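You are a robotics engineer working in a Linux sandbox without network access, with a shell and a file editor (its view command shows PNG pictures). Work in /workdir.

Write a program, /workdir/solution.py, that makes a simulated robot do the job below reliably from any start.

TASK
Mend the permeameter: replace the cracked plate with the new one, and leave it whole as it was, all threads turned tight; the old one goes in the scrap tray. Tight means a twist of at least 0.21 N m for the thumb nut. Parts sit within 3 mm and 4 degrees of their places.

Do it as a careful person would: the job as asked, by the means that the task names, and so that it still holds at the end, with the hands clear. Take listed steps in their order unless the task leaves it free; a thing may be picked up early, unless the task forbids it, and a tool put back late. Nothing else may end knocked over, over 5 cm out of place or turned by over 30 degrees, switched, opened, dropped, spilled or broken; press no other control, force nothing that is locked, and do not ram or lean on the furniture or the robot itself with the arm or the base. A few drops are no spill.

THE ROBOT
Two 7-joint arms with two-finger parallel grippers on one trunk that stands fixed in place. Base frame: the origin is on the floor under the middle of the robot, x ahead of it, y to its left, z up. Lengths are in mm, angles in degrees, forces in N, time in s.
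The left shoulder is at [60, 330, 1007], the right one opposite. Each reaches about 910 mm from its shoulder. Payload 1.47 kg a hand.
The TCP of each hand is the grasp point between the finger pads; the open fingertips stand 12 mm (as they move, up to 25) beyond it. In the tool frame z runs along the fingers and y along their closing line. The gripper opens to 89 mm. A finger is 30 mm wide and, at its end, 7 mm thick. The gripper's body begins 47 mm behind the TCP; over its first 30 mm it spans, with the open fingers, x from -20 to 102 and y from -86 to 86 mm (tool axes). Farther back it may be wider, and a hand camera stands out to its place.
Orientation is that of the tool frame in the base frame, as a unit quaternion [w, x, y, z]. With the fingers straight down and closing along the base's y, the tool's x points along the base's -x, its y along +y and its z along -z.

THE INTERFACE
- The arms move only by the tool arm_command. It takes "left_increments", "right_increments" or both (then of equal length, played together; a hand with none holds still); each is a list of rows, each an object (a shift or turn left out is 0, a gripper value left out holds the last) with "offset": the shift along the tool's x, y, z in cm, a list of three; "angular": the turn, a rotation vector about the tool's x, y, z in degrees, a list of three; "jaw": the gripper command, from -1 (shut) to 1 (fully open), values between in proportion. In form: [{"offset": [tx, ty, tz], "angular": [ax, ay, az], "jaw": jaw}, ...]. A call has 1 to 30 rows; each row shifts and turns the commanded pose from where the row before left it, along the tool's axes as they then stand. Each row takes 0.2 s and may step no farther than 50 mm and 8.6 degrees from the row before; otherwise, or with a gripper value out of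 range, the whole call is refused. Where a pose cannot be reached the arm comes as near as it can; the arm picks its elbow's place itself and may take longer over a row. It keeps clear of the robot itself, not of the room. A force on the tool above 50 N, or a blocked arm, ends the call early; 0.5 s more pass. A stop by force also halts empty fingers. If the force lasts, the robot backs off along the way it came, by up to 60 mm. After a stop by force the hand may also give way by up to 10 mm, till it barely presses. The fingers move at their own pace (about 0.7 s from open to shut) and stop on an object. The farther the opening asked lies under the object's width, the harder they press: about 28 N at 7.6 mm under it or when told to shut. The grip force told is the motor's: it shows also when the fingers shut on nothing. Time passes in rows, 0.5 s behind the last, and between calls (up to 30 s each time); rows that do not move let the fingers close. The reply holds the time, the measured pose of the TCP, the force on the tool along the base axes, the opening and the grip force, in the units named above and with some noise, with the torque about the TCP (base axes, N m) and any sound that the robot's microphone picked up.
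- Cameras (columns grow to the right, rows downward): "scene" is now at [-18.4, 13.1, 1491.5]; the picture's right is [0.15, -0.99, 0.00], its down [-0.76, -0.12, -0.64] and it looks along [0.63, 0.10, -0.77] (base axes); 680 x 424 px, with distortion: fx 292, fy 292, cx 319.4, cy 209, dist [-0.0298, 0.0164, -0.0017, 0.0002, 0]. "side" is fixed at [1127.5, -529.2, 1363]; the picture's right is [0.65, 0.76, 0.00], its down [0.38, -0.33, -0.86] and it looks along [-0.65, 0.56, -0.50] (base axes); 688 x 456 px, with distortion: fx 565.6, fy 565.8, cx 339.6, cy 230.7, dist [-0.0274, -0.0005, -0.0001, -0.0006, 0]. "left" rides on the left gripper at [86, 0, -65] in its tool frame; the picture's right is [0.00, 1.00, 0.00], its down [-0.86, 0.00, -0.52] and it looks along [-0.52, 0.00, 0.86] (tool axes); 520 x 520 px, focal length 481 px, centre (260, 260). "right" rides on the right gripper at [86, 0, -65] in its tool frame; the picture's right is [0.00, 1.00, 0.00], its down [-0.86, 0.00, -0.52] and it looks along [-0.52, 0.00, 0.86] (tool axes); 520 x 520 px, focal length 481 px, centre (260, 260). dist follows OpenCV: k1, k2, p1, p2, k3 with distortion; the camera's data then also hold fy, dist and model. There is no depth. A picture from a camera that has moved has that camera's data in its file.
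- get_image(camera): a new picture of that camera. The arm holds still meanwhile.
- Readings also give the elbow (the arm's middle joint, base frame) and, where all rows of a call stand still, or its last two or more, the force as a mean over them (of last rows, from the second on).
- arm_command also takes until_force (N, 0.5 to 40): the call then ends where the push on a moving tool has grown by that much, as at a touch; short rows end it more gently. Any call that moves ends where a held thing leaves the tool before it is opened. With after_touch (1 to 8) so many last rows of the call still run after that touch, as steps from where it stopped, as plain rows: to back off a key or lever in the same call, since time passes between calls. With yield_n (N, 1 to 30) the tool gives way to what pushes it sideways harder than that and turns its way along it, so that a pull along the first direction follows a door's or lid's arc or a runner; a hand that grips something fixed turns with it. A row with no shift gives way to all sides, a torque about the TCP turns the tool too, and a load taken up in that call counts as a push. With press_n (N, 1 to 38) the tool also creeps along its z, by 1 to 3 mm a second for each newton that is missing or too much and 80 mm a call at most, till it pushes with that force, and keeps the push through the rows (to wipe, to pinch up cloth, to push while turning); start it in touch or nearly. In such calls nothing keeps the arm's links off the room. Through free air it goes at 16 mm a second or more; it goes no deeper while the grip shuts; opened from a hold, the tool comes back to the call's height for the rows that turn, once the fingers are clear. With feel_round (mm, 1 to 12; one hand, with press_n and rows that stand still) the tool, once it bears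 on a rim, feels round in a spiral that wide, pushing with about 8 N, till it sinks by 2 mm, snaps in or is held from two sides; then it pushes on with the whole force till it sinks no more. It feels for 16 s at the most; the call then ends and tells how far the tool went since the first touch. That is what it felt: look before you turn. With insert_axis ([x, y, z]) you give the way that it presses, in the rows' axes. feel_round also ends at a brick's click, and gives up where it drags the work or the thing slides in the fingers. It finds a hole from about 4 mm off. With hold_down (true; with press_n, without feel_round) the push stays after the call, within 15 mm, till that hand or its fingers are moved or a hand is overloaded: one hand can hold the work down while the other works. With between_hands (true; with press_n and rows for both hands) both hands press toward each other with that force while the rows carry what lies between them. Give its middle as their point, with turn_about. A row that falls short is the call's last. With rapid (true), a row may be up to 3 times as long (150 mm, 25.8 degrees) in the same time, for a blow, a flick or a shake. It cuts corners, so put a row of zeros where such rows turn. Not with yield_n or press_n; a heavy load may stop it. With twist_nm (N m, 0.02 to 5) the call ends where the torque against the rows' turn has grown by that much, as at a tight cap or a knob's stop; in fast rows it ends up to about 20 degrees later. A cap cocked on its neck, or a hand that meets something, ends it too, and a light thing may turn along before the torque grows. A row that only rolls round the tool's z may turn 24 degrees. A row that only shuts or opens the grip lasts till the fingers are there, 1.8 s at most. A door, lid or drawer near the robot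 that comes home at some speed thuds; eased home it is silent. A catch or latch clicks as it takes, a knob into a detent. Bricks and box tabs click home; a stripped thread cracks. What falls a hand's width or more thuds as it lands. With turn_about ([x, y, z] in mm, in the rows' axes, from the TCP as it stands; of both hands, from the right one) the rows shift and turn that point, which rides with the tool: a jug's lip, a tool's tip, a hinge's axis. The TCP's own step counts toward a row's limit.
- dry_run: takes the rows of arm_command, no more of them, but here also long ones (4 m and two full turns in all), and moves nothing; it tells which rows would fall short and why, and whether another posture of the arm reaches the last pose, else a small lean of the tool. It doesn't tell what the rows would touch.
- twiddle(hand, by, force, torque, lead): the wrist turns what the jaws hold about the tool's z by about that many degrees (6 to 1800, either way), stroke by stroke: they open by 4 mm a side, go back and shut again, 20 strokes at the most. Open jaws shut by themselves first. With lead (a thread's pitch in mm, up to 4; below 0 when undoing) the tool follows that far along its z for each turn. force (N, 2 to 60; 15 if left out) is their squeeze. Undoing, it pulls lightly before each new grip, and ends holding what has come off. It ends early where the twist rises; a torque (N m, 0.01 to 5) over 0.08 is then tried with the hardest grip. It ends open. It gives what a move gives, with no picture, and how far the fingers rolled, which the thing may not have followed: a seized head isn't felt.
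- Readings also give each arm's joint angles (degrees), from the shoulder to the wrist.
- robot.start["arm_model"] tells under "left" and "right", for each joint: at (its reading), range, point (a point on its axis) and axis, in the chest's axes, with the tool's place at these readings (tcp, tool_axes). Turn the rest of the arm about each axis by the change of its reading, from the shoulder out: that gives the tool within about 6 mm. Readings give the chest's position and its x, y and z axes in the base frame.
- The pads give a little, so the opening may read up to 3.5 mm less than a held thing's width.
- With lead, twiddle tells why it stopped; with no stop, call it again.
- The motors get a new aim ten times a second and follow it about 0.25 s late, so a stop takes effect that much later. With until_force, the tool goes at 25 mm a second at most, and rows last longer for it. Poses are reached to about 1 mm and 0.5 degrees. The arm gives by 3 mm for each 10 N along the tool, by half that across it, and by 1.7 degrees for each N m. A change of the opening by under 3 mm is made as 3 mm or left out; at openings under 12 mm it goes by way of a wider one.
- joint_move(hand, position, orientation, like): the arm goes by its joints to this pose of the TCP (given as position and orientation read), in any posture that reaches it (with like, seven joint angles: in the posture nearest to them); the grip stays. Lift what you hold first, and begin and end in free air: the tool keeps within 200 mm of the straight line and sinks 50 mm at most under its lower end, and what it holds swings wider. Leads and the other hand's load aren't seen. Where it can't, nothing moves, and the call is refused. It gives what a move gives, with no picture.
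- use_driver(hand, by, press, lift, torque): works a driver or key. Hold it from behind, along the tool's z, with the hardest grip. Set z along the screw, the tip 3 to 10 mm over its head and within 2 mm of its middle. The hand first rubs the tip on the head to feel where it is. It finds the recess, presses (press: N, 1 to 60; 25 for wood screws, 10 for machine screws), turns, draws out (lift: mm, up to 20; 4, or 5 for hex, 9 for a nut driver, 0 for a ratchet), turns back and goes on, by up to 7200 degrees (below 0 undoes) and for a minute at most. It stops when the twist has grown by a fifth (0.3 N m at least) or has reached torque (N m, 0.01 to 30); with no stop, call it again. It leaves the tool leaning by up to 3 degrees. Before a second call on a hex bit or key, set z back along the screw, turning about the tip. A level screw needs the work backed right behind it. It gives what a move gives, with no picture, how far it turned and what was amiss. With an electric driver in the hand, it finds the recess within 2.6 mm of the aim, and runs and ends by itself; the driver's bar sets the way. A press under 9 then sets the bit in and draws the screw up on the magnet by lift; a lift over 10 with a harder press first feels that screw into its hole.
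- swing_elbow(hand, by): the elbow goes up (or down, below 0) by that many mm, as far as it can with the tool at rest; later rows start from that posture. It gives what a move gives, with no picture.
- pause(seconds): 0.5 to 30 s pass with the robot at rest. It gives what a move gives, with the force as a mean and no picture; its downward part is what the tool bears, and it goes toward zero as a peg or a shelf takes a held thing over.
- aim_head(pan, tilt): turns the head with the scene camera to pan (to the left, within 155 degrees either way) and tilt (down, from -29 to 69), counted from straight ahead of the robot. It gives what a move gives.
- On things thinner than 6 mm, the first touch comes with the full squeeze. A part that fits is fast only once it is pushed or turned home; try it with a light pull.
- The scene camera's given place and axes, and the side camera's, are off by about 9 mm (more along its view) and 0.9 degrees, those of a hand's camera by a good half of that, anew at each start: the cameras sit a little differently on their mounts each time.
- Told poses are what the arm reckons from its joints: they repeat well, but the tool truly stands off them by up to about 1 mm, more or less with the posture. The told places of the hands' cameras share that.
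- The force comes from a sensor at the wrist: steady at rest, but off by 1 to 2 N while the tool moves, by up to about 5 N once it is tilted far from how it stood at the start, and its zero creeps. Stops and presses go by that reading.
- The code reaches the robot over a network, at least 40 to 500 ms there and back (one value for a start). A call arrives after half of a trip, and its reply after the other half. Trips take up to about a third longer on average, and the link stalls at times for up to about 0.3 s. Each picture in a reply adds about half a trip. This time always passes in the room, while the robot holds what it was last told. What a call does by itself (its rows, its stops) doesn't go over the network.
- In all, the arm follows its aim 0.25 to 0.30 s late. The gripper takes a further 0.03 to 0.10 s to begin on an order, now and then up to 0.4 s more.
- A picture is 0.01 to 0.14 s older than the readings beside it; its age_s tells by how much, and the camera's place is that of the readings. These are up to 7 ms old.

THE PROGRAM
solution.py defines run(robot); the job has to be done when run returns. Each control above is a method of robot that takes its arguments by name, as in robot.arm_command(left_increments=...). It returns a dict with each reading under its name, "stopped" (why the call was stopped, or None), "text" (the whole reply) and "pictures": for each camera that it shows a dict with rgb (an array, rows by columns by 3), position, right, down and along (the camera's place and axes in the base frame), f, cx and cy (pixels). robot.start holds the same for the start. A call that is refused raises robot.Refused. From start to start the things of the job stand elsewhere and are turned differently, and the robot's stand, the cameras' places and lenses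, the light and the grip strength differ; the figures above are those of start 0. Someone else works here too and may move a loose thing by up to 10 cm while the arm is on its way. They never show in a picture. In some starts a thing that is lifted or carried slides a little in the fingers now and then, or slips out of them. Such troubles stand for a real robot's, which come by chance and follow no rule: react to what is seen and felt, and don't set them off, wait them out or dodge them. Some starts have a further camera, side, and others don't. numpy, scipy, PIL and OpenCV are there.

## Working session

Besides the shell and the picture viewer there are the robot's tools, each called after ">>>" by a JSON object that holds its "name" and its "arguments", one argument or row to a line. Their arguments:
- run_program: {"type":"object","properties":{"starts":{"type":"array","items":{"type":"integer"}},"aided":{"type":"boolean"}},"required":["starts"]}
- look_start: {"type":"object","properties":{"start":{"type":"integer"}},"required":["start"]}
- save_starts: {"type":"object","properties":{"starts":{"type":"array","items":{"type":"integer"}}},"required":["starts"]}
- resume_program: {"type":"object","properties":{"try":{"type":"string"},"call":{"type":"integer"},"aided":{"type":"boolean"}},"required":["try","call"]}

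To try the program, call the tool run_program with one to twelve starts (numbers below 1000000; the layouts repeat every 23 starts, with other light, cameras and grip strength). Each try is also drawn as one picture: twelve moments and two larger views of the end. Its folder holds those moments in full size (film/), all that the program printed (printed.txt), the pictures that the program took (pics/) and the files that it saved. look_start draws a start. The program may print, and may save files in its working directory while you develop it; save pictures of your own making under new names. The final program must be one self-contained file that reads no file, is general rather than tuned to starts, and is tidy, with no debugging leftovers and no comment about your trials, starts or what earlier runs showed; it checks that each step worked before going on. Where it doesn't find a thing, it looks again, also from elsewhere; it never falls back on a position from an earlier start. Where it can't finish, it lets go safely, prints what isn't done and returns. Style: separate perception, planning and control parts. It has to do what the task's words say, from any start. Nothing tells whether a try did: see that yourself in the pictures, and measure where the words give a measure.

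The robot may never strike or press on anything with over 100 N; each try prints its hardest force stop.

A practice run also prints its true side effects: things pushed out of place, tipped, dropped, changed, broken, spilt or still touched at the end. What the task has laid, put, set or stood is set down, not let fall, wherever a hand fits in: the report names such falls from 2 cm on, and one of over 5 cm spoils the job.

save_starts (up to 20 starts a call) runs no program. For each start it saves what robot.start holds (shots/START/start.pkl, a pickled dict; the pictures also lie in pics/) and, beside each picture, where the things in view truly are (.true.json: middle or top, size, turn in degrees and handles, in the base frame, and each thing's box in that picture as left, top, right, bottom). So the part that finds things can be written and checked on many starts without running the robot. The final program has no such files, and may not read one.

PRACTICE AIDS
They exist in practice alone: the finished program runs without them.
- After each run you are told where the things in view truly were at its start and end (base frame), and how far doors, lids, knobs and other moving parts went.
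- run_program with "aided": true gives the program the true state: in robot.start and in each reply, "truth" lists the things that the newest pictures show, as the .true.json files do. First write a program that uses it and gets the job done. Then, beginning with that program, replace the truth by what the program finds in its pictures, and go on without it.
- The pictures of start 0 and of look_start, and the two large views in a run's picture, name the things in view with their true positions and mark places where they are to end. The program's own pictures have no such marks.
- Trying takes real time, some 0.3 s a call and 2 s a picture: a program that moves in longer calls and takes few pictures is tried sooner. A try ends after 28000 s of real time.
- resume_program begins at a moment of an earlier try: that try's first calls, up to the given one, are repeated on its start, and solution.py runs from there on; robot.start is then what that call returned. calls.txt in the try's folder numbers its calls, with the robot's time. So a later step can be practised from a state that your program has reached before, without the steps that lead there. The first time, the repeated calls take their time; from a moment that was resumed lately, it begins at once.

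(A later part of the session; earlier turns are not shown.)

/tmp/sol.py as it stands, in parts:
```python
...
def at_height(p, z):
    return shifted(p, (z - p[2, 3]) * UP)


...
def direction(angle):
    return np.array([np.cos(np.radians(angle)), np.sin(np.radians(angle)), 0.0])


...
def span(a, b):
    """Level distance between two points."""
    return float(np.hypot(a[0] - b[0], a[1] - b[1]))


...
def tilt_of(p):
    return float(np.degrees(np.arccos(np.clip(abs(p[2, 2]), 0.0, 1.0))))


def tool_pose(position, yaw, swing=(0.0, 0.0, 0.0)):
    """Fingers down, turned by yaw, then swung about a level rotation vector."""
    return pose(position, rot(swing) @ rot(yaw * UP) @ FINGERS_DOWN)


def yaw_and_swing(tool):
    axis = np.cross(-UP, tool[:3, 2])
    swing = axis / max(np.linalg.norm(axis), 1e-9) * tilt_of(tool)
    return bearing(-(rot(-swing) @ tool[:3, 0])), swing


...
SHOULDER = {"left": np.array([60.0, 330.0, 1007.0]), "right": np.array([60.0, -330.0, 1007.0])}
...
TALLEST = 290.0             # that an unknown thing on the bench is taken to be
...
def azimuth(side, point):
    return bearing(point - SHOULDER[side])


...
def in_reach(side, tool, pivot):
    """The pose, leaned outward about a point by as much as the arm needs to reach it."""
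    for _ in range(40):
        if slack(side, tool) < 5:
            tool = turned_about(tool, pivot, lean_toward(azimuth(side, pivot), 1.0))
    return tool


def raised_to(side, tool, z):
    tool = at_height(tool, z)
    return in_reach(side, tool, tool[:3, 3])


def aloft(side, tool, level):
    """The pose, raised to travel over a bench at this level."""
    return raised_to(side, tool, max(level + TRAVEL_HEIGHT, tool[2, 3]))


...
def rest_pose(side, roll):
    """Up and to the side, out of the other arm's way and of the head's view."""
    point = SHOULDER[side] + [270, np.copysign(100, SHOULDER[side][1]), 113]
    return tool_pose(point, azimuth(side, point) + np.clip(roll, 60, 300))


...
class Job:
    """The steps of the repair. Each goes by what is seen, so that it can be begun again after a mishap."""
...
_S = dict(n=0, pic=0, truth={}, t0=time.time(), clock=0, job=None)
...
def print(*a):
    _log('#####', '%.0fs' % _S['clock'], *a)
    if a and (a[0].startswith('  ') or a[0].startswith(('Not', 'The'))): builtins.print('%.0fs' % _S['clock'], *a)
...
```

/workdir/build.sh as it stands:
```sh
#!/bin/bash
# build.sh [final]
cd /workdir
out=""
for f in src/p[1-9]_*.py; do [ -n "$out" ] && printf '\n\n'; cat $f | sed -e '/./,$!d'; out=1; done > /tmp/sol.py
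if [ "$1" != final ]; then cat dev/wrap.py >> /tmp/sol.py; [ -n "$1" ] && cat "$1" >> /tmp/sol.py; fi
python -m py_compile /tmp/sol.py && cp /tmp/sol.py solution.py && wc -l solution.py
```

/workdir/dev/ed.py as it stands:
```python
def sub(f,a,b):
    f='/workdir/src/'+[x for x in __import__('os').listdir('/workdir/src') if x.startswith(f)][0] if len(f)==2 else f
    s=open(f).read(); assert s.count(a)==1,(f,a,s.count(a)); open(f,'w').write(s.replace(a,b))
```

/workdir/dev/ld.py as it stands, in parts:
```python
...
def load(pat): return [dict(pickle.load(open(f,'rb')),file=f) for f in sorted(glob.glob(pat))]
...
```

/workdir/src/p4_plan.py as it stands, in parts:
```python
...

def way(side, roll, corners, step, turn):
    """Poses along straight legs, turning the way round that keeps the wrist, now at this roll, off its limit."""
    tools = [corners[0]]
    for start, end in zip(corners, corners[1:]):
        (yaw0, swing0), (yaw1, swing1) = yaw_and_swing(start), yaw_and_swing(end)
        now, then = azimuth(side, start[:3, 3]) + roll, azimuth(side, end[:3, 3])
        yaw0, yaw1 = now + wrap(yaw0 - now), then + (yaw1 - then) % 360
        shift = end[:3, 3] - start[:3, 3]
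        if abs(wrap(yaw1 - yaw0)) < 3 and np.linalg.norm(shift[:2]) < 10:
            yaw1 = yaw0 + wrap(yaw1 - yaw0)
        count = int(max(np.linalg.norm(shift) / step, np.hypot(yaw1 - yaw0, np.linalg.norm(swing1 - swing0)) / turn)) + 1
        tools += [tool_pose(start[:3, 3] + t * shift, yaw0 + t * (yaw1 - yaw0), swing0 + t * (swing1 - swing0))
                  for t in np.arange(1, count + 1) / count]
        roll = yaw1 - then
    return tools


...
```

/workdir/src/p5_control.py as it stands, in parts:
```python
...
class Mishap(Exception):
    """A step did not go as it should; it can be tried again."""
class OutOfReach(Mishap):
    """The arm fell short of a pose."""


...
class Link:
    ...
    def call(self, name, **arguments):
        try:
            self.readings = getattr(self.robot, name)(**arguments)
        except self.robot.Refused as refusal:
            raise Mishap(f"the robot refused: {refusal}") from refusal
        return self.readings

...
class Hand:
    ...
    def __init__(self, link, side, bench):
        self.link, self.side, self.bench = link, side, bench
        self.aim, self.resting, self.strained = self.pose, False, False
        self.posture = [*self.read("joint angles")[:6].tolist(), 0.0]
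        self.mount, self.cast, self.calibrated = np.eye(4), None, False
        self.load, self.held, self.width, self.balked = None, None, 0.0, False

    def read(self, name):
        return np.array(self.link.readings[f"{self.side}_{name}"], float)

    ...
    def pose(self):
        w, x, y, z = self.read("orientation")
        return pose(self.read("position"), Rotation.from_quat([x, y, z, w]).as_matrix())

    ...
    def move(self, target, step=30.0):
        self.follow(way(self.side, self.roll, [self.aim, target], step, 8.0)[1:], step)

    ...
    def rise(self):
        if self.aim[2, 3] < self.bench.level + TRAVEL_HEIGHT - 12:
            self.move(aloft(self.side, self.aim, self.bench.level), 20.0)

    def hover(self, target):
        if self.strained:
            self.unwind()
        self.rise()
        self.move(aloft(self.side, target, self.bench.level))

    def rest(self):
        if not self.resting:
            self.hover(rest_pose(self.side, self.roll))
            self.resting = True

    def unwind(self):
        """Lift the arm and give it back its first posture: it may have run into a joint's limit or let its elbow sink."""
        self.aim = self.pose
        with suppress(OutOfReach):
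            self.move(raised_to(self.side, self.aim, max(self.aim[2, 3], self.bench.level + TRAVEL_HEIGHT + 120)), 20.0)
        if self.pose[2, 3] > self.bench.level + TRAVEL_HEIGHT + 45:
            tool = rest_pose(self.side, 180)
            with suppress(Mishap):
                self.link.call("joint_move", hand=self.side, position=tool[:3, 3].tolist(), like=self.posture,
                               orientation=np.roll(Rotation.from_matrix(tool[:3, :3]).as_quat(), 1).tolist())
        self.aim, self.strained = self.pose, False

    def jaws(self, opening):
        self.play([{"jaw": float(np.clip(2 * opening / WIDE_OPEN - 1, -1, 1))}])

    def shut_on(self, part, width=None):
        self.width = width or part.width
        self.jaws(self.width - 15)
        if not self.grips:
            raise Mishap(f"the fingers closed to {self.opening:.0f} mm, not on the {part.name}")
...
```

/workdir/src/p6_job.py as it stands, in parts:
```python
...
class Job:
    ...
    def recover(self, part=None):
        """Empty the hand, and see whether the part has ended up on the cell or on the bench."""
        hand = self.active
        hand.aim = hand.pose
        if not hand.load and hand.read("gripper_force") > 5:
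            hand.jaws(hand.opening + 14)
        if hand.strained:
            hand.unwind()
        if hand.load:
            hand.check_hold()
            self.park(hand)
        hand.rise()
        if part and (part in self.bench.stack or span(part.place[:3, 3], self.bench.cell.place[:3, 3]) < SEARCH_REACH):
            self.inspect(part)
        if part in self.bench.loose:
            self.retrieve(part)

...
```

```bash
cd /workdir; grep -E "^[0-9]+ [0-9]+s l " runs/032_start128/log.txt | grep -v idle | sed -E 's/ F\[.*\] Mz.* J / J /; s/\{.*\}//; s/stopped in row.*got//' | cut -c1-150 | sed -n 40,100p; cat src/x_arm.py | head -100
```

```text
71 286s l 1rows  p[654.9 111.5 861. ] J 8,39,17,-74  [follow<move<trim<twiddle]
73 287s l 1rows  p[653.9 112.8 861. ] J 8,39,17,-74  [follow<move<trim<twiddle]
74 355s l twiddle  p[654.2 112.  863.8] J 28,39,-12,94 fingers rolled: -900.0 | strokes: 6 [twiddle<turn<take_out<take_off]
75 356s l 1rows  p[654.4 112.2 864.6] J 29,38,-12,94  [follow<move<twiddle<turn]
77 419s l twiddle  p[654.1 111.9 867.2] J 37,39,-23,159 fingers rolled: -790.0 | strokes: 5 [twiddle<turn<take_out<take_off]
78 420s l 1rows  p[654.1 111.8 867.1] J 37,39,-23,160  [follow<move<twiddle<turn]
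80 422s l 1rows  p[654.7 111.8 867.2] J 37,40,-24,160  [follow<move<trim<twiddle]
82 468s l twiddle  p[654.2 111.  875.4] J 37,39,-23,160 fingers rolled: -540.0 | strokes: 4 | stopped: it has come off its thread and is still held [t
83 469s l jaw  p[654.1 111.  875.1] J 37,39,-23,160  [jaws<shut_on<take_out<take_off]
84 471s l 6rows  p[654.1 111.  886.5] J 37,38,-23,160  [feel<take_out<take_off]
87 482s l 30rows  p[569.9 321.  802.4] J 9,22,-8,17  [follow<carry<park<take_off]
88 485s l 15rows  p[720.8 300.1 802.5] J -2,48,6,-54 stopped in row 14 (left hand): the held thing left the tool; the commanded pose is now the measur
89 486s l jaw  p[720.9 299.5 802.4] J -2,48,6,-54  [jaws<let_go<follow<carry]
90 488s l 6rows  p[720.7 299.5 912.2] J -2,42,7,-54  [follow<move<rise<recover]
91 490s l 8rows  p[774.9 297.7 973.3] J 3,53,-2,-1  [follow<move<hover<views]
94 494s l 8rows  p[ 739.9  202.3 1020.3] J 8,45,7,-50  [follow<move<hover<views]
97 498s l 15rows  p[ 749.7  394.9 1021.5] J -1,46,-12,49  [follow<move<hover<views]
100 502s l 9rows  p[731.9 336.3 912.2] J 12,55,-23,123  [follow<move<hover<views]
103 505s l 9rows  p[732.8 389.9 911.7] J -6,58,-6,51  [follow<move<hover<views]
106 509s l 9rows  p[743.1 298.9 911.5] J 3,40,0,0  [follow<move<hover<views]
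109 512s l 9rows  p[723.9 207.9 911.8] J 12,58,7,-52  [follow<move<hover<views]
112 516s l 9rows  p[713.6 247.2 910.8] J -6,43,22,-118  [follow<move<hover<views]
115 526s l 7rows  p[ 714.7  248.3 1031.6] J -0,48,21,-121  [follow<move<unwind<hover]
116 530s l joint_move  p[ 330.   429.5 1119.8] J 47,-52,-36,36  JOINTS [47.1, -52.1, -35.9, 120.8, -28.5, 103.8, 36.1] 0.06, 0.01] right_grip_width: 8
117 535s l 16rows  p[666.3 161.2 914.9] J 154,-57,-108,-60  [follow<move<hover<over_seat]
118 536s l jaw  p[665.5 161.3 913.7] J 154,-57,-108,-60  [jaws<over_seat<inspect<take_out]
121 542s l 17rows  p[664.5 161.6 849. ] J 153,-61,-111,-57  [feel<approach<grasp<take_out]
122 543s l jaw  p[664.4 161.7 848.9] J 153,-61,-111,-57  [jaws<shut_on<grasp<take_out]
123 547s l 19rows  p[663.9 161.4 887.2] J 153,-58,-109,-58  [feel<take_out<take_off]
126 558s l 30rows  p[659.6 385.7 812.5] J 132,-54,-121,59  [follow<carry<park<take_off]
127 560s l 6rows  p[568.2 383.9 812.1] J 118,-38,-118,89  [follow<carry<park<take_off]
128 562s l 7rows  p[568.2 383.4 788.5] J 120,-40,-121,91  [feel<touch_down<put_down<park]
129 567s l 30rows  p[568.  383.6 778.4] J 121,-41,-123,92  [feel<touch_down<put_down<park]
131 569s l jaw  p[568.2 383.8 778.3] J 121,-41,-123,92  [jaws<let_go<put_down<park]
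132 571s l 7rows  p[568.5 383.9 827.9] J 116,-37,-116,89  [follow<move<put_down<park]
133 573s l 5rows  p[568.9 384.2 911.4] J 110,-30,-106,83  [follow<move<rise<put_down]
134 578s l 21rows  p[665.7 161.8 911.9] J 153,-62,-101,-57  [follow<move<hover<over_seat]
135 579s l jaw  p[665.5 161.6 911.6] J 153,-62,-101,-57  [jaws<over_seat<inspect<take_out]
138 586s l 26rows  p[664.9 161.  809.4] J 152,-69,-107,-54  [feel<approach<grasp<take_out]
139 587s l jaw  p[664.9 160.9 809.6] J 152,-69,-107,-54  [jaws<shut_on<grasp<take_out]
140 590s l 12rows  p[665.4 161.5 832.8] J 152,-68,-105,-55  [feel<take_out<take_off]
143 600s l 29rows  p[567.9 248.5 813.4] J 129,-45,-112,74  [follow<carry<park<take_off]
144 602s l 7rows  p[567.6 247.5 789.1] J 131,-47,-115,75  [feel<touch_down<put_down<park]
145 605s l 26rows  p[567.5 248.  779.1] J 132,-48,-116,76  [feel<touch_down<put_down<park]
147 607s l jaw  p[567.9 248.1 779.4] J 132,-48,-116,76  [jaws<let_go<put_down<park]
148 609s l 7rows  p[567.7 248.1 828.7] J 128,-44,-110,73  [follow<move<put_down<park]
149 610s l 5rows  p[568.3 248.2 911.1] J 123,-39,-100,69  [follow<move<rise<put_down]
150 614s l 15rows  p[705.  -76.3 970.9] J 175,-71,-92,36  JOINTS [175.4, -71.4, -92.5, 62.5, -83.1, 71.3, 36.3] .0 right_joint angles: [40.6, -49.0, -
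151 615s l 4rows  p[704.1 -74.8 976.8] J 175,-71,-92,37  JOINTS [175.2, -70.9, -92.4, 62.7, -82.8, 71.7, 36.7] .1 right_joint angles: [40.6, -49.0, -3
152 618s l joint_move  p[ 329.8  429.7 1119.7] J 47,-53,-36,36  JOINTS [47.0, -52.6, -35.9, 121.1, -28.5, 103.5, 36.4] 0.06, 0.0] right_grip_width: 88
153 624s l 24rows  p[ 646.1 -205.  1016.6] J 59,55,-40,-63  [follow<move<hover<views]
156 628s l 13rows  p[663.6 160.9 911.3] J 46,41,-44,-102  [follow<move<hover<over_seat]
157 629s l jaw  p[663.8 161.7 911.4] J 46,41,-44,-102  [jaws<over_seat<inspect<take_out]
160 637s l 30rows  p[663.6 162.  794.2] J 44,49,-39,-105  [feel<touch_down<grasp<take_out]
161 638s l 3rows  p[663.8 161.5 782.6] J 45,51,-40,-106  [feel<touch_down<grasp<take_out]
162 640s l 14rows  p[664.1 162.1 777.6] J 44,51,-39,-106  [feel<touch_down<grasp<take_out]
164 642s l 1rows  p[663.5 160.9 785.5] J 45,50,-39,-106  [follow<move<grasp<take_out]
165 643s l jaw  p[663.5 161.1 785.6] J 44,50,-39,-106  [jaws<shut_on<grasp<take_out]
166 647s l 16rows  p[663.5 161.2 817.4] J 45,47,-40,-105  [feel<take_out<scrap]
169 653s l 10rows  p[543.5 161.7 797.6] J 69,35,-54,-66  [follow<carry<park<scrap]
170 655s l 7rows  p[543.5 161.4 773. ] J 67,38,-50,-68  [feel<touch_down<put_down<park]
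# ---------------------------------------------------------------- reach
SHOULDER = {"left": np.array([60.0, 330.0, 1007.0]), "right": np.array([60.0, -330.0, 1007.0])}
ARM_LENGTH, WRIST_BACK, WRIST_ASIDE = 648.9, 247.0, 76.0
CAMERA_AT, CAMERA_ALONG = np.array([86.0, 0.0, -65.0]), np.array([-0.518, 0.0, 0.855])


def azimuth(side, point):
    return bearing(np.asarray(point)[:2] - SHOULDER[side][:2])


def slack(side, tool):
    """How far the arm is from its full stretch at this pose."""
    axis = tool[:3, 2]
    arm = tool[:3, 3] - WRIST_BACK * axis - SHOULDER[side]
    along = arm @ axis
    return ARM_LENGTH - np.hypot(along, np.linalg.norm(arm - along * axis) - WRIST_ASIDE)


def view_pose(side, target, distance, roll, pitch=0.0):
    yaw = azimuth(side, target) + roll
    tool = tool_pose((0, 0, 0), yaw, lean_toward(yaw, pitch))
    tool = shifted(tool, target - tool[:3, :3] @ (CAMERA_AT + distance * CAMERA_ALONG))
    while slack(side, tool) < 6:
        tool = turned_about(tool, target, lean_toward(azimuth(side, target), 1.0))
    return tool


class Link:
    def __init__(self, robot):
        self.robot = robot
        self.state = robot.start

    def call(self, name, **arguments):
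        self.state = getattr(self.robot, name)(**arguments)
        return self.state


class Arm:
    def __init__(self, link, side):
        self.link, self.side = link, side
        self.aim = self.pose

    def read(self, name):
        return np.array(self.link.state[f"{self.side}_{name}"], float)

    @property
    def pose(self):
        w, x, y, z = self.read("orientation")
        return pose(self.read("position"), Rotation.from_quat([x, y, z, w]).as_matrix())

    @property
    def roll(self):
        return 180 + self.read("joint angles")[6] * (1 if self.side == "left" else -1)

    def play(self, rows, **options):
        for first in range(0, len(rows), 30):
            part = rows[first:first + 30]
            reply = self.link.call("arm_command", **{f"{self.side}_increments": part}, **options)
            if reply["stopped"] or "out of reach" in reply["text"]:
                self.aim = self.pose
                print('SHORT',reply['stopped'],[l for l in reply['text'].split('\n') if 'reach' in l])
                return False
            for row in part:
                self.aim = self.aim @ pose(10 * np.array(row.get("offset", [0, 0, 0])), rot(row.get("angular", [0, 0, 0])))
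        return True

    def rows_to(self, target, step):
        start, here = self.aim, self.aim
        (yaw0, swing0), (yaw1, swing1) = yaw_and_swing(start), yaw_and_swing(target)
        now = azimuth(self.side, start[:3, 3]) + self.roll
        yaw0 = now + wrap(yaw0 - now)
        then = azimuth(self.side, target[:3, 3])
        yaw1 = then + (yaw1 - then) % 360
        shift = target[:3, 3] - start[:3, 3]
        count = max(1, int(np.ceil(max(np.linalg.norm(shift) / step, np.hypot(yaw1 - yaw0, np.linalg.norm(swing1 - swing0)) / 8))))
        rows = []
        for t in np.arange(1, count + 1) / count:
            there = tool_pose(start[:3, 3] + t * shift, yaw0 + t * (yaw1 - yaw0), swing0 + t * (swing1 - swing0))
            change = inverse(here) @ there
            rows.append({"offset": (change[:3, 3] / 10).tolist(), "angular": rotvec(change[:3, :3]).tolist()})
            here = there
        return rows

    def move(self, target, step=40.0, **options):
        return self.play(self.rows_to(target, step), **options)

    def settle(self):
        self.play([{}])
```

```bash
cd /workdir; python - <<'E'
import pickle,glob,numpy as np
np.set_printoptions(suppress=True,precision=2,linewidth=200)
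s=pickle.load(open(sorted(glob.glob('shots/*/start.pkl'))[0],'rb'))
m=s['arm_model']
for side in m:
    print(side, type(m[side]))
    v=m[side]
    if isinstance(v,dict):
        for k in v: 
            if isinstance(v[k],list) and isinstance(v[k][0],dict):
                for j in v[k]: print(' ',j)
            else: print(k,v[k])
    else:
        for j in v: print(j)
E
for r in runs/032_start* runs/029_start*; do python - $r <<'E'
import sys,re
r=sys.argv[1];out=[];last={}
for l in open(r+'/log.txt'):
    m=re.match(r'(\d+) (\d+)s ([lr]) (\S+) .*?p\[(.*?)\].* J (-?\d+),(-?\d+),(-?\d+),(-?\d+)',l)
    if not m: continue
    s=m[3];j=[int(m[k]) for k in (6,7,8)];p=[float(x) for x in m[5].split()]
    st='rest' if p[0]<440 else ('BAD' if j[1]<0 and j[0]>100 else 'neg' if j[1]<0 else 'ok')
    if last.get(s)!=st: out.append('%s:%s@%s'%(s,st,m[2])+('' if st=='rest' else str(tuple(j)).replace(' ','')));last[s]=st
print(r[5:],' '.join(o for o in out if 'rest' not in o))
E
done
```

```text
left <class 'dict'>
at [60.52, -26.63, -22.01, 113.85, -9.63, 91.11, -139.52]
range [[-175.0, 175.0], [-116.0, 118.0], [-175.0, 175.0], [-3.0, 181.0], [-175.0, 175.0], [-95.0, 178.0], [-175.0, 175.0]]
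point [[60.0, 330.0, 0.0], [60.0, 330.0, 0.0], [-4.6, 444.3, 261.9], [33.9, 416.1, 283.7], [301.8, 204.7, 366.5], [301.8, 204.7, 366.5], [359.5, 155.4, 269.4]]
axis [[0.0, 0.0, -1.0], [0.8705, 0.4921, 0.0], [0.2205, -0.3901, -0.894], [0.6422, 0.7479, -0.168], [-0.7607, 0.6489, -0.0186], [0.649, 0.7608, -0.0007], [0.001, 0.0001, 1.0]]
slides [False, False, False, False, False, False, False]
tcp [359.4, 155.4, 119.6]
tool_axes [[-1.0, -0.0002, 0.001], [-0.0002, 1.0, -0.0001], [-0.001, -0.0001, -1.0]]
right <class 'dict'>
at [84.3, -26.1, -50.27, 118.98, -20.15, 79.1, -138.71]
range [[-175.0, 175.0], [-116.0, 118.0], [-175.0, 175.0], [-3.0, 181.0], [-175.0, 175.0], [-95.0, 178.0], [-175.0, 175.0]]
point [[60.0, -330.0, 0.0], [60.0, -330.0, 0.0], [47.2, -458.3, 263.1], [90.4, -432.3, 277.9], [371.9, -222.5, 284.5], [371.9, -222.5, 284.5], [429.2, -172.6, 187.5]]
axis [[0.0, 0.0, 1.0], [-0.9951, 0.0993, 0.0], [-0.0437, -0.4378, 0.898], [-0.5675, 0.7507, 0.3384], [0.7404, 0.645, -0.1892], [-0.6568, 0.754, 0.0001], [-0.0002, 0.0, -1.0]]
slides [False, False, False, False, False, False, False]
tcp [429.2, -172.6, 37.7]
tool_axes [[-1.0, 0.004, 0.0002], [0.0041, 1.0, 0.0], [-0.0002, 0.0, -1.0]]
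032_start127 l:ok@15(19,44,-15) r:ok@679(28,30,2) l:ok@754(6,28,7)
032_start128 r:neg@5(83,-16,-48) l:ok@14(30,48,-44) l:BAD@535(154,-57,-108) l:ok@624(59,55,-40) r:ok@674(54,58,-21) l:BAD@746(162,-45,-128) r:ok@762(42,56,-39) l:BAD@803(152,-79,-80) r:ok@819(34,52,-15) l:BAD@861(153,-80,-79) r:ok@878(33,52,-12) l:BAD@921(153,-82,-76) r:ok@938(33,51,-12) l:BAD@981(153,-81,-77) r:ok@996(34,51,-12) l:BAD@1038(154,-82,-76)
032_start129 l:ok@13(29,48,-43)
032_start130 l:ok@14(18,48,-23) r:ok@635(35,27,-7) l:ok@701(7,32,6)
032_start131 r:neg@6(45,-8,-15) l:ok@16(29,46,-27) l:ok@601(48,43,-44) l:ok@676(46,59,-28) r:ok@731(30,53,-5) l:ok@809(50,43,-46)
032_start132 l:ok@16(21,45,-14) r:ok@646(41,57,11) l:ok@724(8,33,9)
032_start133 r:neg@6(83,-17,-48) l:ok@17(31,50,-43) l:BAD@627(175,-76,-92) l:ok@680(60,53,-37) r:ok@743(54,41,-35) l:BAD@828(175,-75,-92) r:ok@847(68,41,-68) l:BAD@900(175,-77,-87) r:ok@917(46,26,-32) l:BAD@970(176,-76,-90) r:ok@989(41,25,-26) l:BAD@1042(176,-75,-92) r:ok@1060(41,25,-26) l:BAD@1114(176,-77,-86) r:ok@1133(40,25,-25) l:BAD@1186(176,-76,-91)
032_start134 r:neg@5(43,-8,-14) l:ok@15(30,49,-40) r:ok@649(34,53,-1) l:ok@724(15,43,0)
032_start135 l:ok@15(32,48,-38) r:ok@634(29,34,-10) l:ok@702(15,46,3)
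032_start136 r:neg@5(27,-3,4) l:ok@16(27,48,-37) r:ok@658(35,57,12) l:ok@741(4,37,13)
032_start137 l:ok@14(29,47,-36)
032_start138 r:ok@15(34,44,-12) r:ok@294(26,18,1) r:ok@584(20,28,10) l:ok@677(27,4,-7) l:ok@712(14,68,-1) r:ok@741(23,28,6) r:ok@850(20,30,9) r:ok@894(21,40,11)
029_start115 r:ok@16(32,44,-8) l:ok@701(15,60,0) r:ok@729(24,28,6)
029_start116 l:ok@18(27,47,3) r:ok@33(41,55,-32)
029_start117 l:ok@14(30,43,-16) r:ok@618(36,38,-20) l:ok@687(24,33,-2)
029_start118 l:neg@1(-79,-27,54) l:ok@14(-14,43,49) r:ok@660(23,56,-5) l:ok@726(23,54,5)
029_start119 l:ok@16(30,43,-5) r:ok@602(18,52,-24) l:ok@613(21,52,13) r:ok@663(27,25,-12) l:ok@734(22,53,10)
029_start120 l:neg@1(53,-26,-40) l:ok@16(20,45,-16) r:ok@625(18,56,-18) l:ok@636(9,46,6) r:ok@686(26,50,-10) l:ok@755(8,47,9) r:ok@768(13,39,9) l:ok@811(22,56,15)
029_start121 l:ok@15(8,53,26) l:ok@40(10,55,22)
029_start122 l:ok@14(33,49,-41) l:ok@610(16,53,5) l:ok@626(15,50,6) l:ok@640(14,50,8) r:ok@674(33,48,-32) l:ok@697(14,48,4) l:ok@728(17,53,1) l:ok@742(16,49,2) l:ok@757(16,50,3) r:ok@789(35,50,-39) l:ok@811(16,49,-1) l:ok@842(20,53,-7) l:ok@857(19,50,-5) l:ok@871(19,51,-4) r:ok@905(38,51,-48) l:ok@928(20,50,-11) l:ok@957(23,54,-16) l:ok@971(24,50,-15) l:ok@984(24,51,-15) r:BAD@1018(176,-64,-93) l:ok@1039(28,42,-20) l:ok@1063(22,52,-12) l:ok@1078(23,51,-14) l:ok@1092(22,51,-12) r:ok@1128(35,49,-38) l:ok@1150(24,50,-20)
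029_start123 l:ok@15(27,44,-16) r:ok@631(47,33,-14) l:ok@707(27,31,-7)
029_start124 l:ok@15(31,44,-26)
029_start125 l:ok@16(30,45,-7) r:ok@28(41,57,-32)
029_start126 l:ok@14(36,49,-34) r:ok@631(34,53,-13) l:ok@696(10,44,21)
```

```bash
cd /workdir; python - <<'E'
exec(open('/workdir/dev/ed.py').read())
sub('p4','''def way(side, roll, corners, step, turn):''','''def ready_pose(side, target, level):
    """A pose over everything, on the way out to a target, and about the joint angles that put the elbow on top there."""
    heading, sign = azimuth(side, target[:3, 3]), 1 if side == "left" else -1
    roll = np.clip((yaw_and_swing(target)[0] - heading) % 360, 60, 300)
    tool = at_height(tool_pose(SHOULDER[side] + 560 * direction(heading), heading + roll), level + TALLEST + 70)
    return tool, [-sign * heading, 25.0, 0.0, 60.0, 0.0, 95.0, sign * (roll - 180.0)]


def way(side, roll, corners, step, turn):''')
sub('p5','''    """The arm fell short of a pose."""''','''    """The arm fell short of a pose, or refused to go there."""''')
sub('p5','''raise Mishap(f"the robot refused: {refusal}") from refusal''','''raise OutOfReach(f"the robot refused: {refusal}") from refusal''')
sub('p5','''        self.posture = [*self.read("joint angles")[:6].tolist(), 0.0]
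''','')
s=open('src/p5_control.py').read()
a=s.index('    def hover(self, target):');b=s.index('    def jaws(self')
s=s[:a]+'''    def hover(self, target):
        leaning_back = self.read("joint angles")[1] < 0 and span(self.aim[:3, 3], target[:3, 3]) > 60
        if self.resting or self.strained or leaning_back:
            self.unwind(target)
        self.rise()
        self.move(aloft(self.side, target, self.bench.level))

    def rest(self):
        if not self.resting:
            self.rise()
            self.move(rest_pose(self.side, self.roll))
            self.resting = True

    def lift_clear(self):
        if self.aim[2, 3] < self.bench.level + TALLEST:
            self.move(raised_to(self.side, self.aim, self.bench.level + TALLEST), 20.0)

    def unwind(self, target):
        """Set out for a pose in a good posture. With the upper arm leaning back or the elbow sunk, the joints' limits get in the way."""
        self.aim = self.pose
        tool, posture = ready_pose(self.side, target, self.bench.level)
        for get_clear in (self.lift_clear, self.rest):
            with suppress(OutOfReach):
                get_clear()
                self.link.call("joint_move", hand=self.side, position=tool[:3, 3].tolist(), like=[float(angle) for angle in posture],
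                               orientation=np.roll(Rotation.from_matrix(tool[:3, :3]).as_quat(), 1).tolist())
                break
        self.aim, self.resting, self.strained = self.pose, False, False

'''+s[b:]
open('src/p5_control.py','w').write(s)
sub('p6','''            hand.unwind()
''','''            hand.unwind(hand.aim)
''')
E
cat > dev/e20.py <<'E'

# posture experiment
import random
def _job_run(robot):
    job = _S['job'] = Job(robot); b = job.bench
    rng = random.Random(int(abs(robot.start['left_joint angles'][0] * 1000)))
    for hand in job.hands.values():
        hand.move(aloft(hand.side, hand.aim, SHOULDER[hand.side][2] - 80)); hand.rest()
    def J(h): return np.round(h.read('joint angles')).astype(int).tolist()
    for hand in job.hands.values():
        sg = 1 if hand.side == 'left' else -1
        def target(p=None):
            while True:
                q = np.array([rng.uniform(480, 800), sg * rng.uniform(-200, 200), 930.0]) if p is None else np.array(p, float)
                t = tool_pose(q, azimuth(hand.side, q) + rng.uniform(60, 300)); t = in_reach(hand.side, t, q)
                if tilt_of(t) < 25 or p is not None: return t
        def go(t, tag):
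            try: hand.hover(t); ok = 'ok'
            except Mishap as m: ok = str(m)
            builtins.print(hand.side[0], tag, np.round(t[:2, 3]), ok, J(hand), 'elbow z %.0f' % hand.read('elbow')[2])
        for k in range(3):
            go(target(), 'out'); go(target(), 'on'); hand.rest()
        go(target((680, sg * 150, 930)), 'out')
        t = tool_pose((680, sg * 150, 1050), azimuth(hand.side, np.array([680, sg * 150, 0])) + 180); hand.move(t); hand.rest()
        try:
            job.link.call("joint_move", hand=hand.side, position=[640, sg * 180, 1050], like=[154, -57, -108, 60, -70, 96, 0], orientation=np.roll(Rotation.from_matrix(t[:3, :3]).as_quat(), 1).tolist())
        except Mishap as m: builtins.print(str(m)[:200])
        hand.aim = hand.pose; hand.resting = False; builtins.print('bad', J(hand))
        t = target((600, -sg * 60, 930))
        try: hand.move(at_height(hand.aim, 930)); hand.move(t)
        except Mishap as m: builtins.print(m, J(hand))
        go(t, 'healed'); hand.rest()
_run = _job_run
E
./build.sh dev/e20.py
```

```text
2003 solution.py
```

>>> {"name": "run_program", "arguments": {
  "starts": [128,133,3],
  "aided": true
}}

```text
start 128: the program ran to its end; ended at 161 s after 52 calls; force stops 0; side effects: none; picture: runs/033_start128/film.png
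truly, at the start (base frame, mm): cell base middle [662.0, 151.0, 795.0], turned -101.0 degrees; new plate middle [605.0, -35.0, 744.0], turned -70.0 degrees; brass soil ring middle [664.0, 161.0, 791.0], turned -101.0 degrees; cell head middle [664.0, 161.0, 832.0], turned -101.0 degrees; thumb nut middle [674.0, 210.0, 841.0], turned -101.0 degrees; thumb nut middle [654.0, 112.0, 841.0], turned -101.0 degrees; cracked plate middle [664.0, 161.0, 766.0], turned -101.0 degrees; scrap top [760.0, -170.0, 744.0], turned -90.0 degrees
truly, at the end (base frame, mm): cell base middle [662.0, 151.0, 795.0], turned -101.0 degrees; new plate middle [605.0, -35.0, 744.0], turned -70.0 degrees; brass soil ring middle [664.0, 161.0, 791.0], turned -101.0 degrees; cell head middle [664.0, 161.0, 832.0], turned -101.0 degrees; thumb nut middle [674.0, 210.0, 841.0], turned -101.0 degrees; thumb nut middle [654.0, 112.0, 841.0], turned -101.0 degrees; cracked plate middle [664.0, 161.0, 766.0], turned -101.0 degrees; scrap top [760.0, -170.0, 744.0], turned -90.0 degrees
l out [636.  93.] ok [17, 32, 8, 79, -4, 69, -81] elbow z 1228
l on [ 508. -118.] ok [39, 35, 8, 75, -5, 71, -28] elbow z 1218
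l out [482. -39.] ok [39, 19, 2, 99, 0, 62, 7] elbow z 1267
l on [792.  50.] ok [23, 58, -5, 41, 5, 61, 18] elbow z 1116
l out [523. 135.] ok [23, 9, 0, 113, 0, 59, -23] elbow z 1289
l on [632.  41.] ok [34, 37, -10, 72, 6, 72, 75] elbow z 1210
l out [680. 150.] ok [18, 38, -2, 70, 1, 72, 54] elbow z 1207
bad [152, -51, -96, 66, -52, 101, 23]
a pose was out of reach [175, -70, -91, 64, -72, 98, 115]
l healed [600. -60.] ok [36, 43, 0, 61, 0, 76, 103] elbow z 1185
r out [546.  34.] ok [32, 28, 6, 85, -3, 67, -90] elbow z 1240
r on [ 740. -114.] ok [24, 56, -16, 40, 13, 80, 20] elbow z 1127
r out [ 670. -157.] ok [18, 35, -3, 75, 2, 70, 57] elbow z 1218
r on [541. -21.] ok [6, 24, 32, 95, -14, 64, -108] elbow z 1256
r out [ 575. -197.] ok [13, 14, 1, 106, -1, 60, -1] elbow z 1279
r on [683. -30.] ok [23, 54, 6, 43, -5, 84, -8] elbow z 1138
r out [ 680. -150.] ok [12, 37, 7, 71, -5, 72, -105] elbow z 1208
bad [152, -51, -96, 65, -52, 101, 24]
a pose was out of reach [175, -69, -93, 64, -70, 96, 107]
r healed [600.  60.] ok [43, 44, -12, 60, 8, 76, 90] elbow z 1183
calls 52 sim 161.4 real 88

start 133: the program ran to its end; ended at 181 s after 52 calls; force stops 0; side effects: none; picture: runs/033_start133/film.png
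truly, at the start (base frame, mm): cell base middle [736.0, 129.0, 795.0], turned -103.0 degrees; new plate middle [534.0, -155.0, 744.0], turned -50.0 degrees; brass soil ring middle [739.0, 139.0, 791.0], turned -103.0 degrees; cell head middle [739.0, 139.0, 832.0], turned -103.0 degrees; thumb nut middle [750.0, 188.0, 841.0], turned -103.0 degrees; thumb nut middle [727.0, 91.0, 841.0], turned -103.0 degrees; cracked plate middle [739.0, 139.0, 766.0], turned -103.0 degrees; scrap top [698.0, -149.0, 744.0], turned 29.0 degrees; scrap tray middle [698.0, -149.0, 754.0], turned 29.0 degrees
truly, at the end (base frame, mm): cell base middle [736.0, 129.0, 795.0], turned -103.0 degrees; new plate middle [534.0, -155.0, 744.0], turned -50.0 degrees; brass soil ring middle [739.0, 139.0, 791.0], turned -103.0 degrees; cell head middle [739.0, 139.0, 832.0], turned -103.0 degrees; thumb nut middle [750.0, 188.0, 841.0], turned -103.0 degrees; thumb nut middle [727.0, 91.0, 841.0], turned -103.0 degrees; cracked plate middle [739.0, 139.0, 766.0], turned -103.0 degrees; scrap top [698.0, -149.0, 744.0], turned 29.0 degrees
l out [644.  17.] ok [26, 42, 4, 63, -3, 75, -63] elbow z 1190
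l on [ 505. -152.] ok [55, 41, -13, 66, 9, 75, 78] elbow z 1196
l out [531.  47.] ok [33, 17, -3, 102, 1, 61, 51] elbow z 1272
l on [528. -51.] ok [36, 28, 4, 86, -2, 66, 32] elbow z 1242
l out [ 525. -181.] ok [45, 53, 7, 45, -6, 83, -92] elbow z 1143
l on [612.  81.] ok [42, 30, -23, 85, 13, 67, 35] elbow z 1237
l out [680. 150.] ok [12, 38, 7, 70, -5, 72, -113] elbow z 1207
bad [153, -51, -96, 65, -52, 101, 23]
a pose was out of reach [175, -70, -91, 64, -72, 98, -69]
l healed [600. -60.] ok [31, 44, 8, 60, -6, 76, -112] elbow z 1183
r out [659. 170.] ok [40, 60, 1, 38, -1, 63, -18] elbow z 1109
r on [514. 143.] ok [39, 41, 12, 66, -8, 74, -68] elbow z 1195
r out [698. -52.] ok [20, 56, 8, 39, -7, 85, -85] elbow z 1128
r on [ 507. -190.] ok [24, 2, -7, 121, 1, 57, 35] elbow z 1298
r out [685.  47.] ok [30, 55, 4, 42, -3, 74, -43] elbow z 1132
r on [ 689. -129.] ok [15, 42, 4, 64, -3, 75, -63] elbow z 1191
r out [ 680. -150.] ok [18, 37, -2, 71, 2, 72, 29] elbow z 1209
bad [153, -51, -96, 65, -52, 101, 23]
a pose was out of reach [176, -70, -92, 64, -71, 97, -49]
r healed [600.  60.] ok [33, 43, 6, 61, -4, 76, -88] elbow z 1184
calls 52 sim 180.9 real 97

start 3: the program ran to its end; ended at 179 s after 52 calls; force stops 0; side effects: none; picture: runs/033_start3/film.png
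truly, at the start (base frame, mm): cell base middle [618.0, 212.0, 795.0], turned -137.0 degrees; new plate middle [754.0, -89.0, 744.0], turned 98.0 degrees; brass soil ring middle [625.0, 219.0, 791.0], turned -137.0 degrees; cell head middle [625.0, 219.0, 832.0], turned -137.0 degrees; thumb nut middle [661.0, 253.0, 841.0], turned -137.0 degrees; thumb nut middle [589.0, 185.0, 841.0], turned -137.0 degrees; cracked plate middle [625.0, 219.0, 766.0], turned -137.0 degrees; scrap top [582.0, -129.0, 744.0], turned 98.0 degrees; scrap tray middle [582.0, -129.0, 754.0], turned 98.0 degrees
truly, at the end (base frame, mm): cell base middle [618.0, 212.0, 795.0], turned -137.0 degrees; new plate middle [754.0, -89.0, 744.0], turned 98.0 degrees; brass soil ring middle [625.0, 219.0, 791.0], turned -137.0 degrees; cell head middle [625.0, 219.0, 832.0], turned -137.0 degrees; thumb nut middle [661.0, 253.0, 841.0], turned -137.0 degrees; thumb nut middle [589.0, 185.0, 841.0], turned -137.0 degrees; cracked plate middle [625.0, 219.0, 766.0], turned -137.0 degrees; scrap top [582.0, -129.0, 744.0], turned 98.0 degrees
l out [494. -51.] ok [41, 22, 0, 94, 0, 64, 120] elbow z 1258
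l on [754.  23.] ok [20, 59, 12, 38, -10, 69, 8] elbow z 1115
l out [669. -55.] ok [30, 55, 6, 42, -5, 77, -84] elbow z 1132
l on [793.  97.] ok [26, 61, -26, 37, 25, 69, 109] elbow z 1106
l out [575. -28.] ok [40, 33, -7, 78, 4, 70, 75] elbow z 1224
l on [505. 170.] ok [21, 3, -1, 120, 0, 57, -31] elbow z 1297
l out [680. 150.] ok [18, 37, -2, 71, 1, 72, 68] elbow z 1208
bad [153, -51, -96, 65, -52, 101, 24]
a pose was out of reach [175, -68, -93, 64, -69, 96, -40]
l healed [600. -60.] ok [33, 44, 5, 60, -4, 76, -77] elbow z 1183
r out [557. 175.] ok [46, 56, -3, 40, 3, 81, 50] elbow z 1129
r on [ 616. -135.] ok [27, 25, -10, 91, 5, 65, 19] elbow z 1252
r out [ 620. -132.] ok [21, 26, -2, 89, 1, 66, -7] elbow z 1249
r on [599. -13.] ok [39, 33, -12, 79, 7, 69, 88] elbow z 1226
r out [534. -81.] ok [32, 14, -5, 105, 1, 60, 89] elbow z 1278
r on [ 709. -165.] ok [18, 45, -7, 58, 5, 78, 72] elbow z 1176
r out [ 680. -150.] ok [11, 38, 8, 70, -6, 73, -113] elbow z 1206
bad [153, -51, -96, 65, -52, 101, 23]
a pose was out of reach [175, -70, -92, 64, -71, 97, 58]
r healed [600.  60.] ok [37, 43, -2, 61, 2, 76, 35] elbow z 1186
calls 52 sim 179.0 real 96
```

```bash
cd /workdir; rm -rf src_v9; cp -r src src_v9; ./build.sh
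```

```text
1970 solution.py
```

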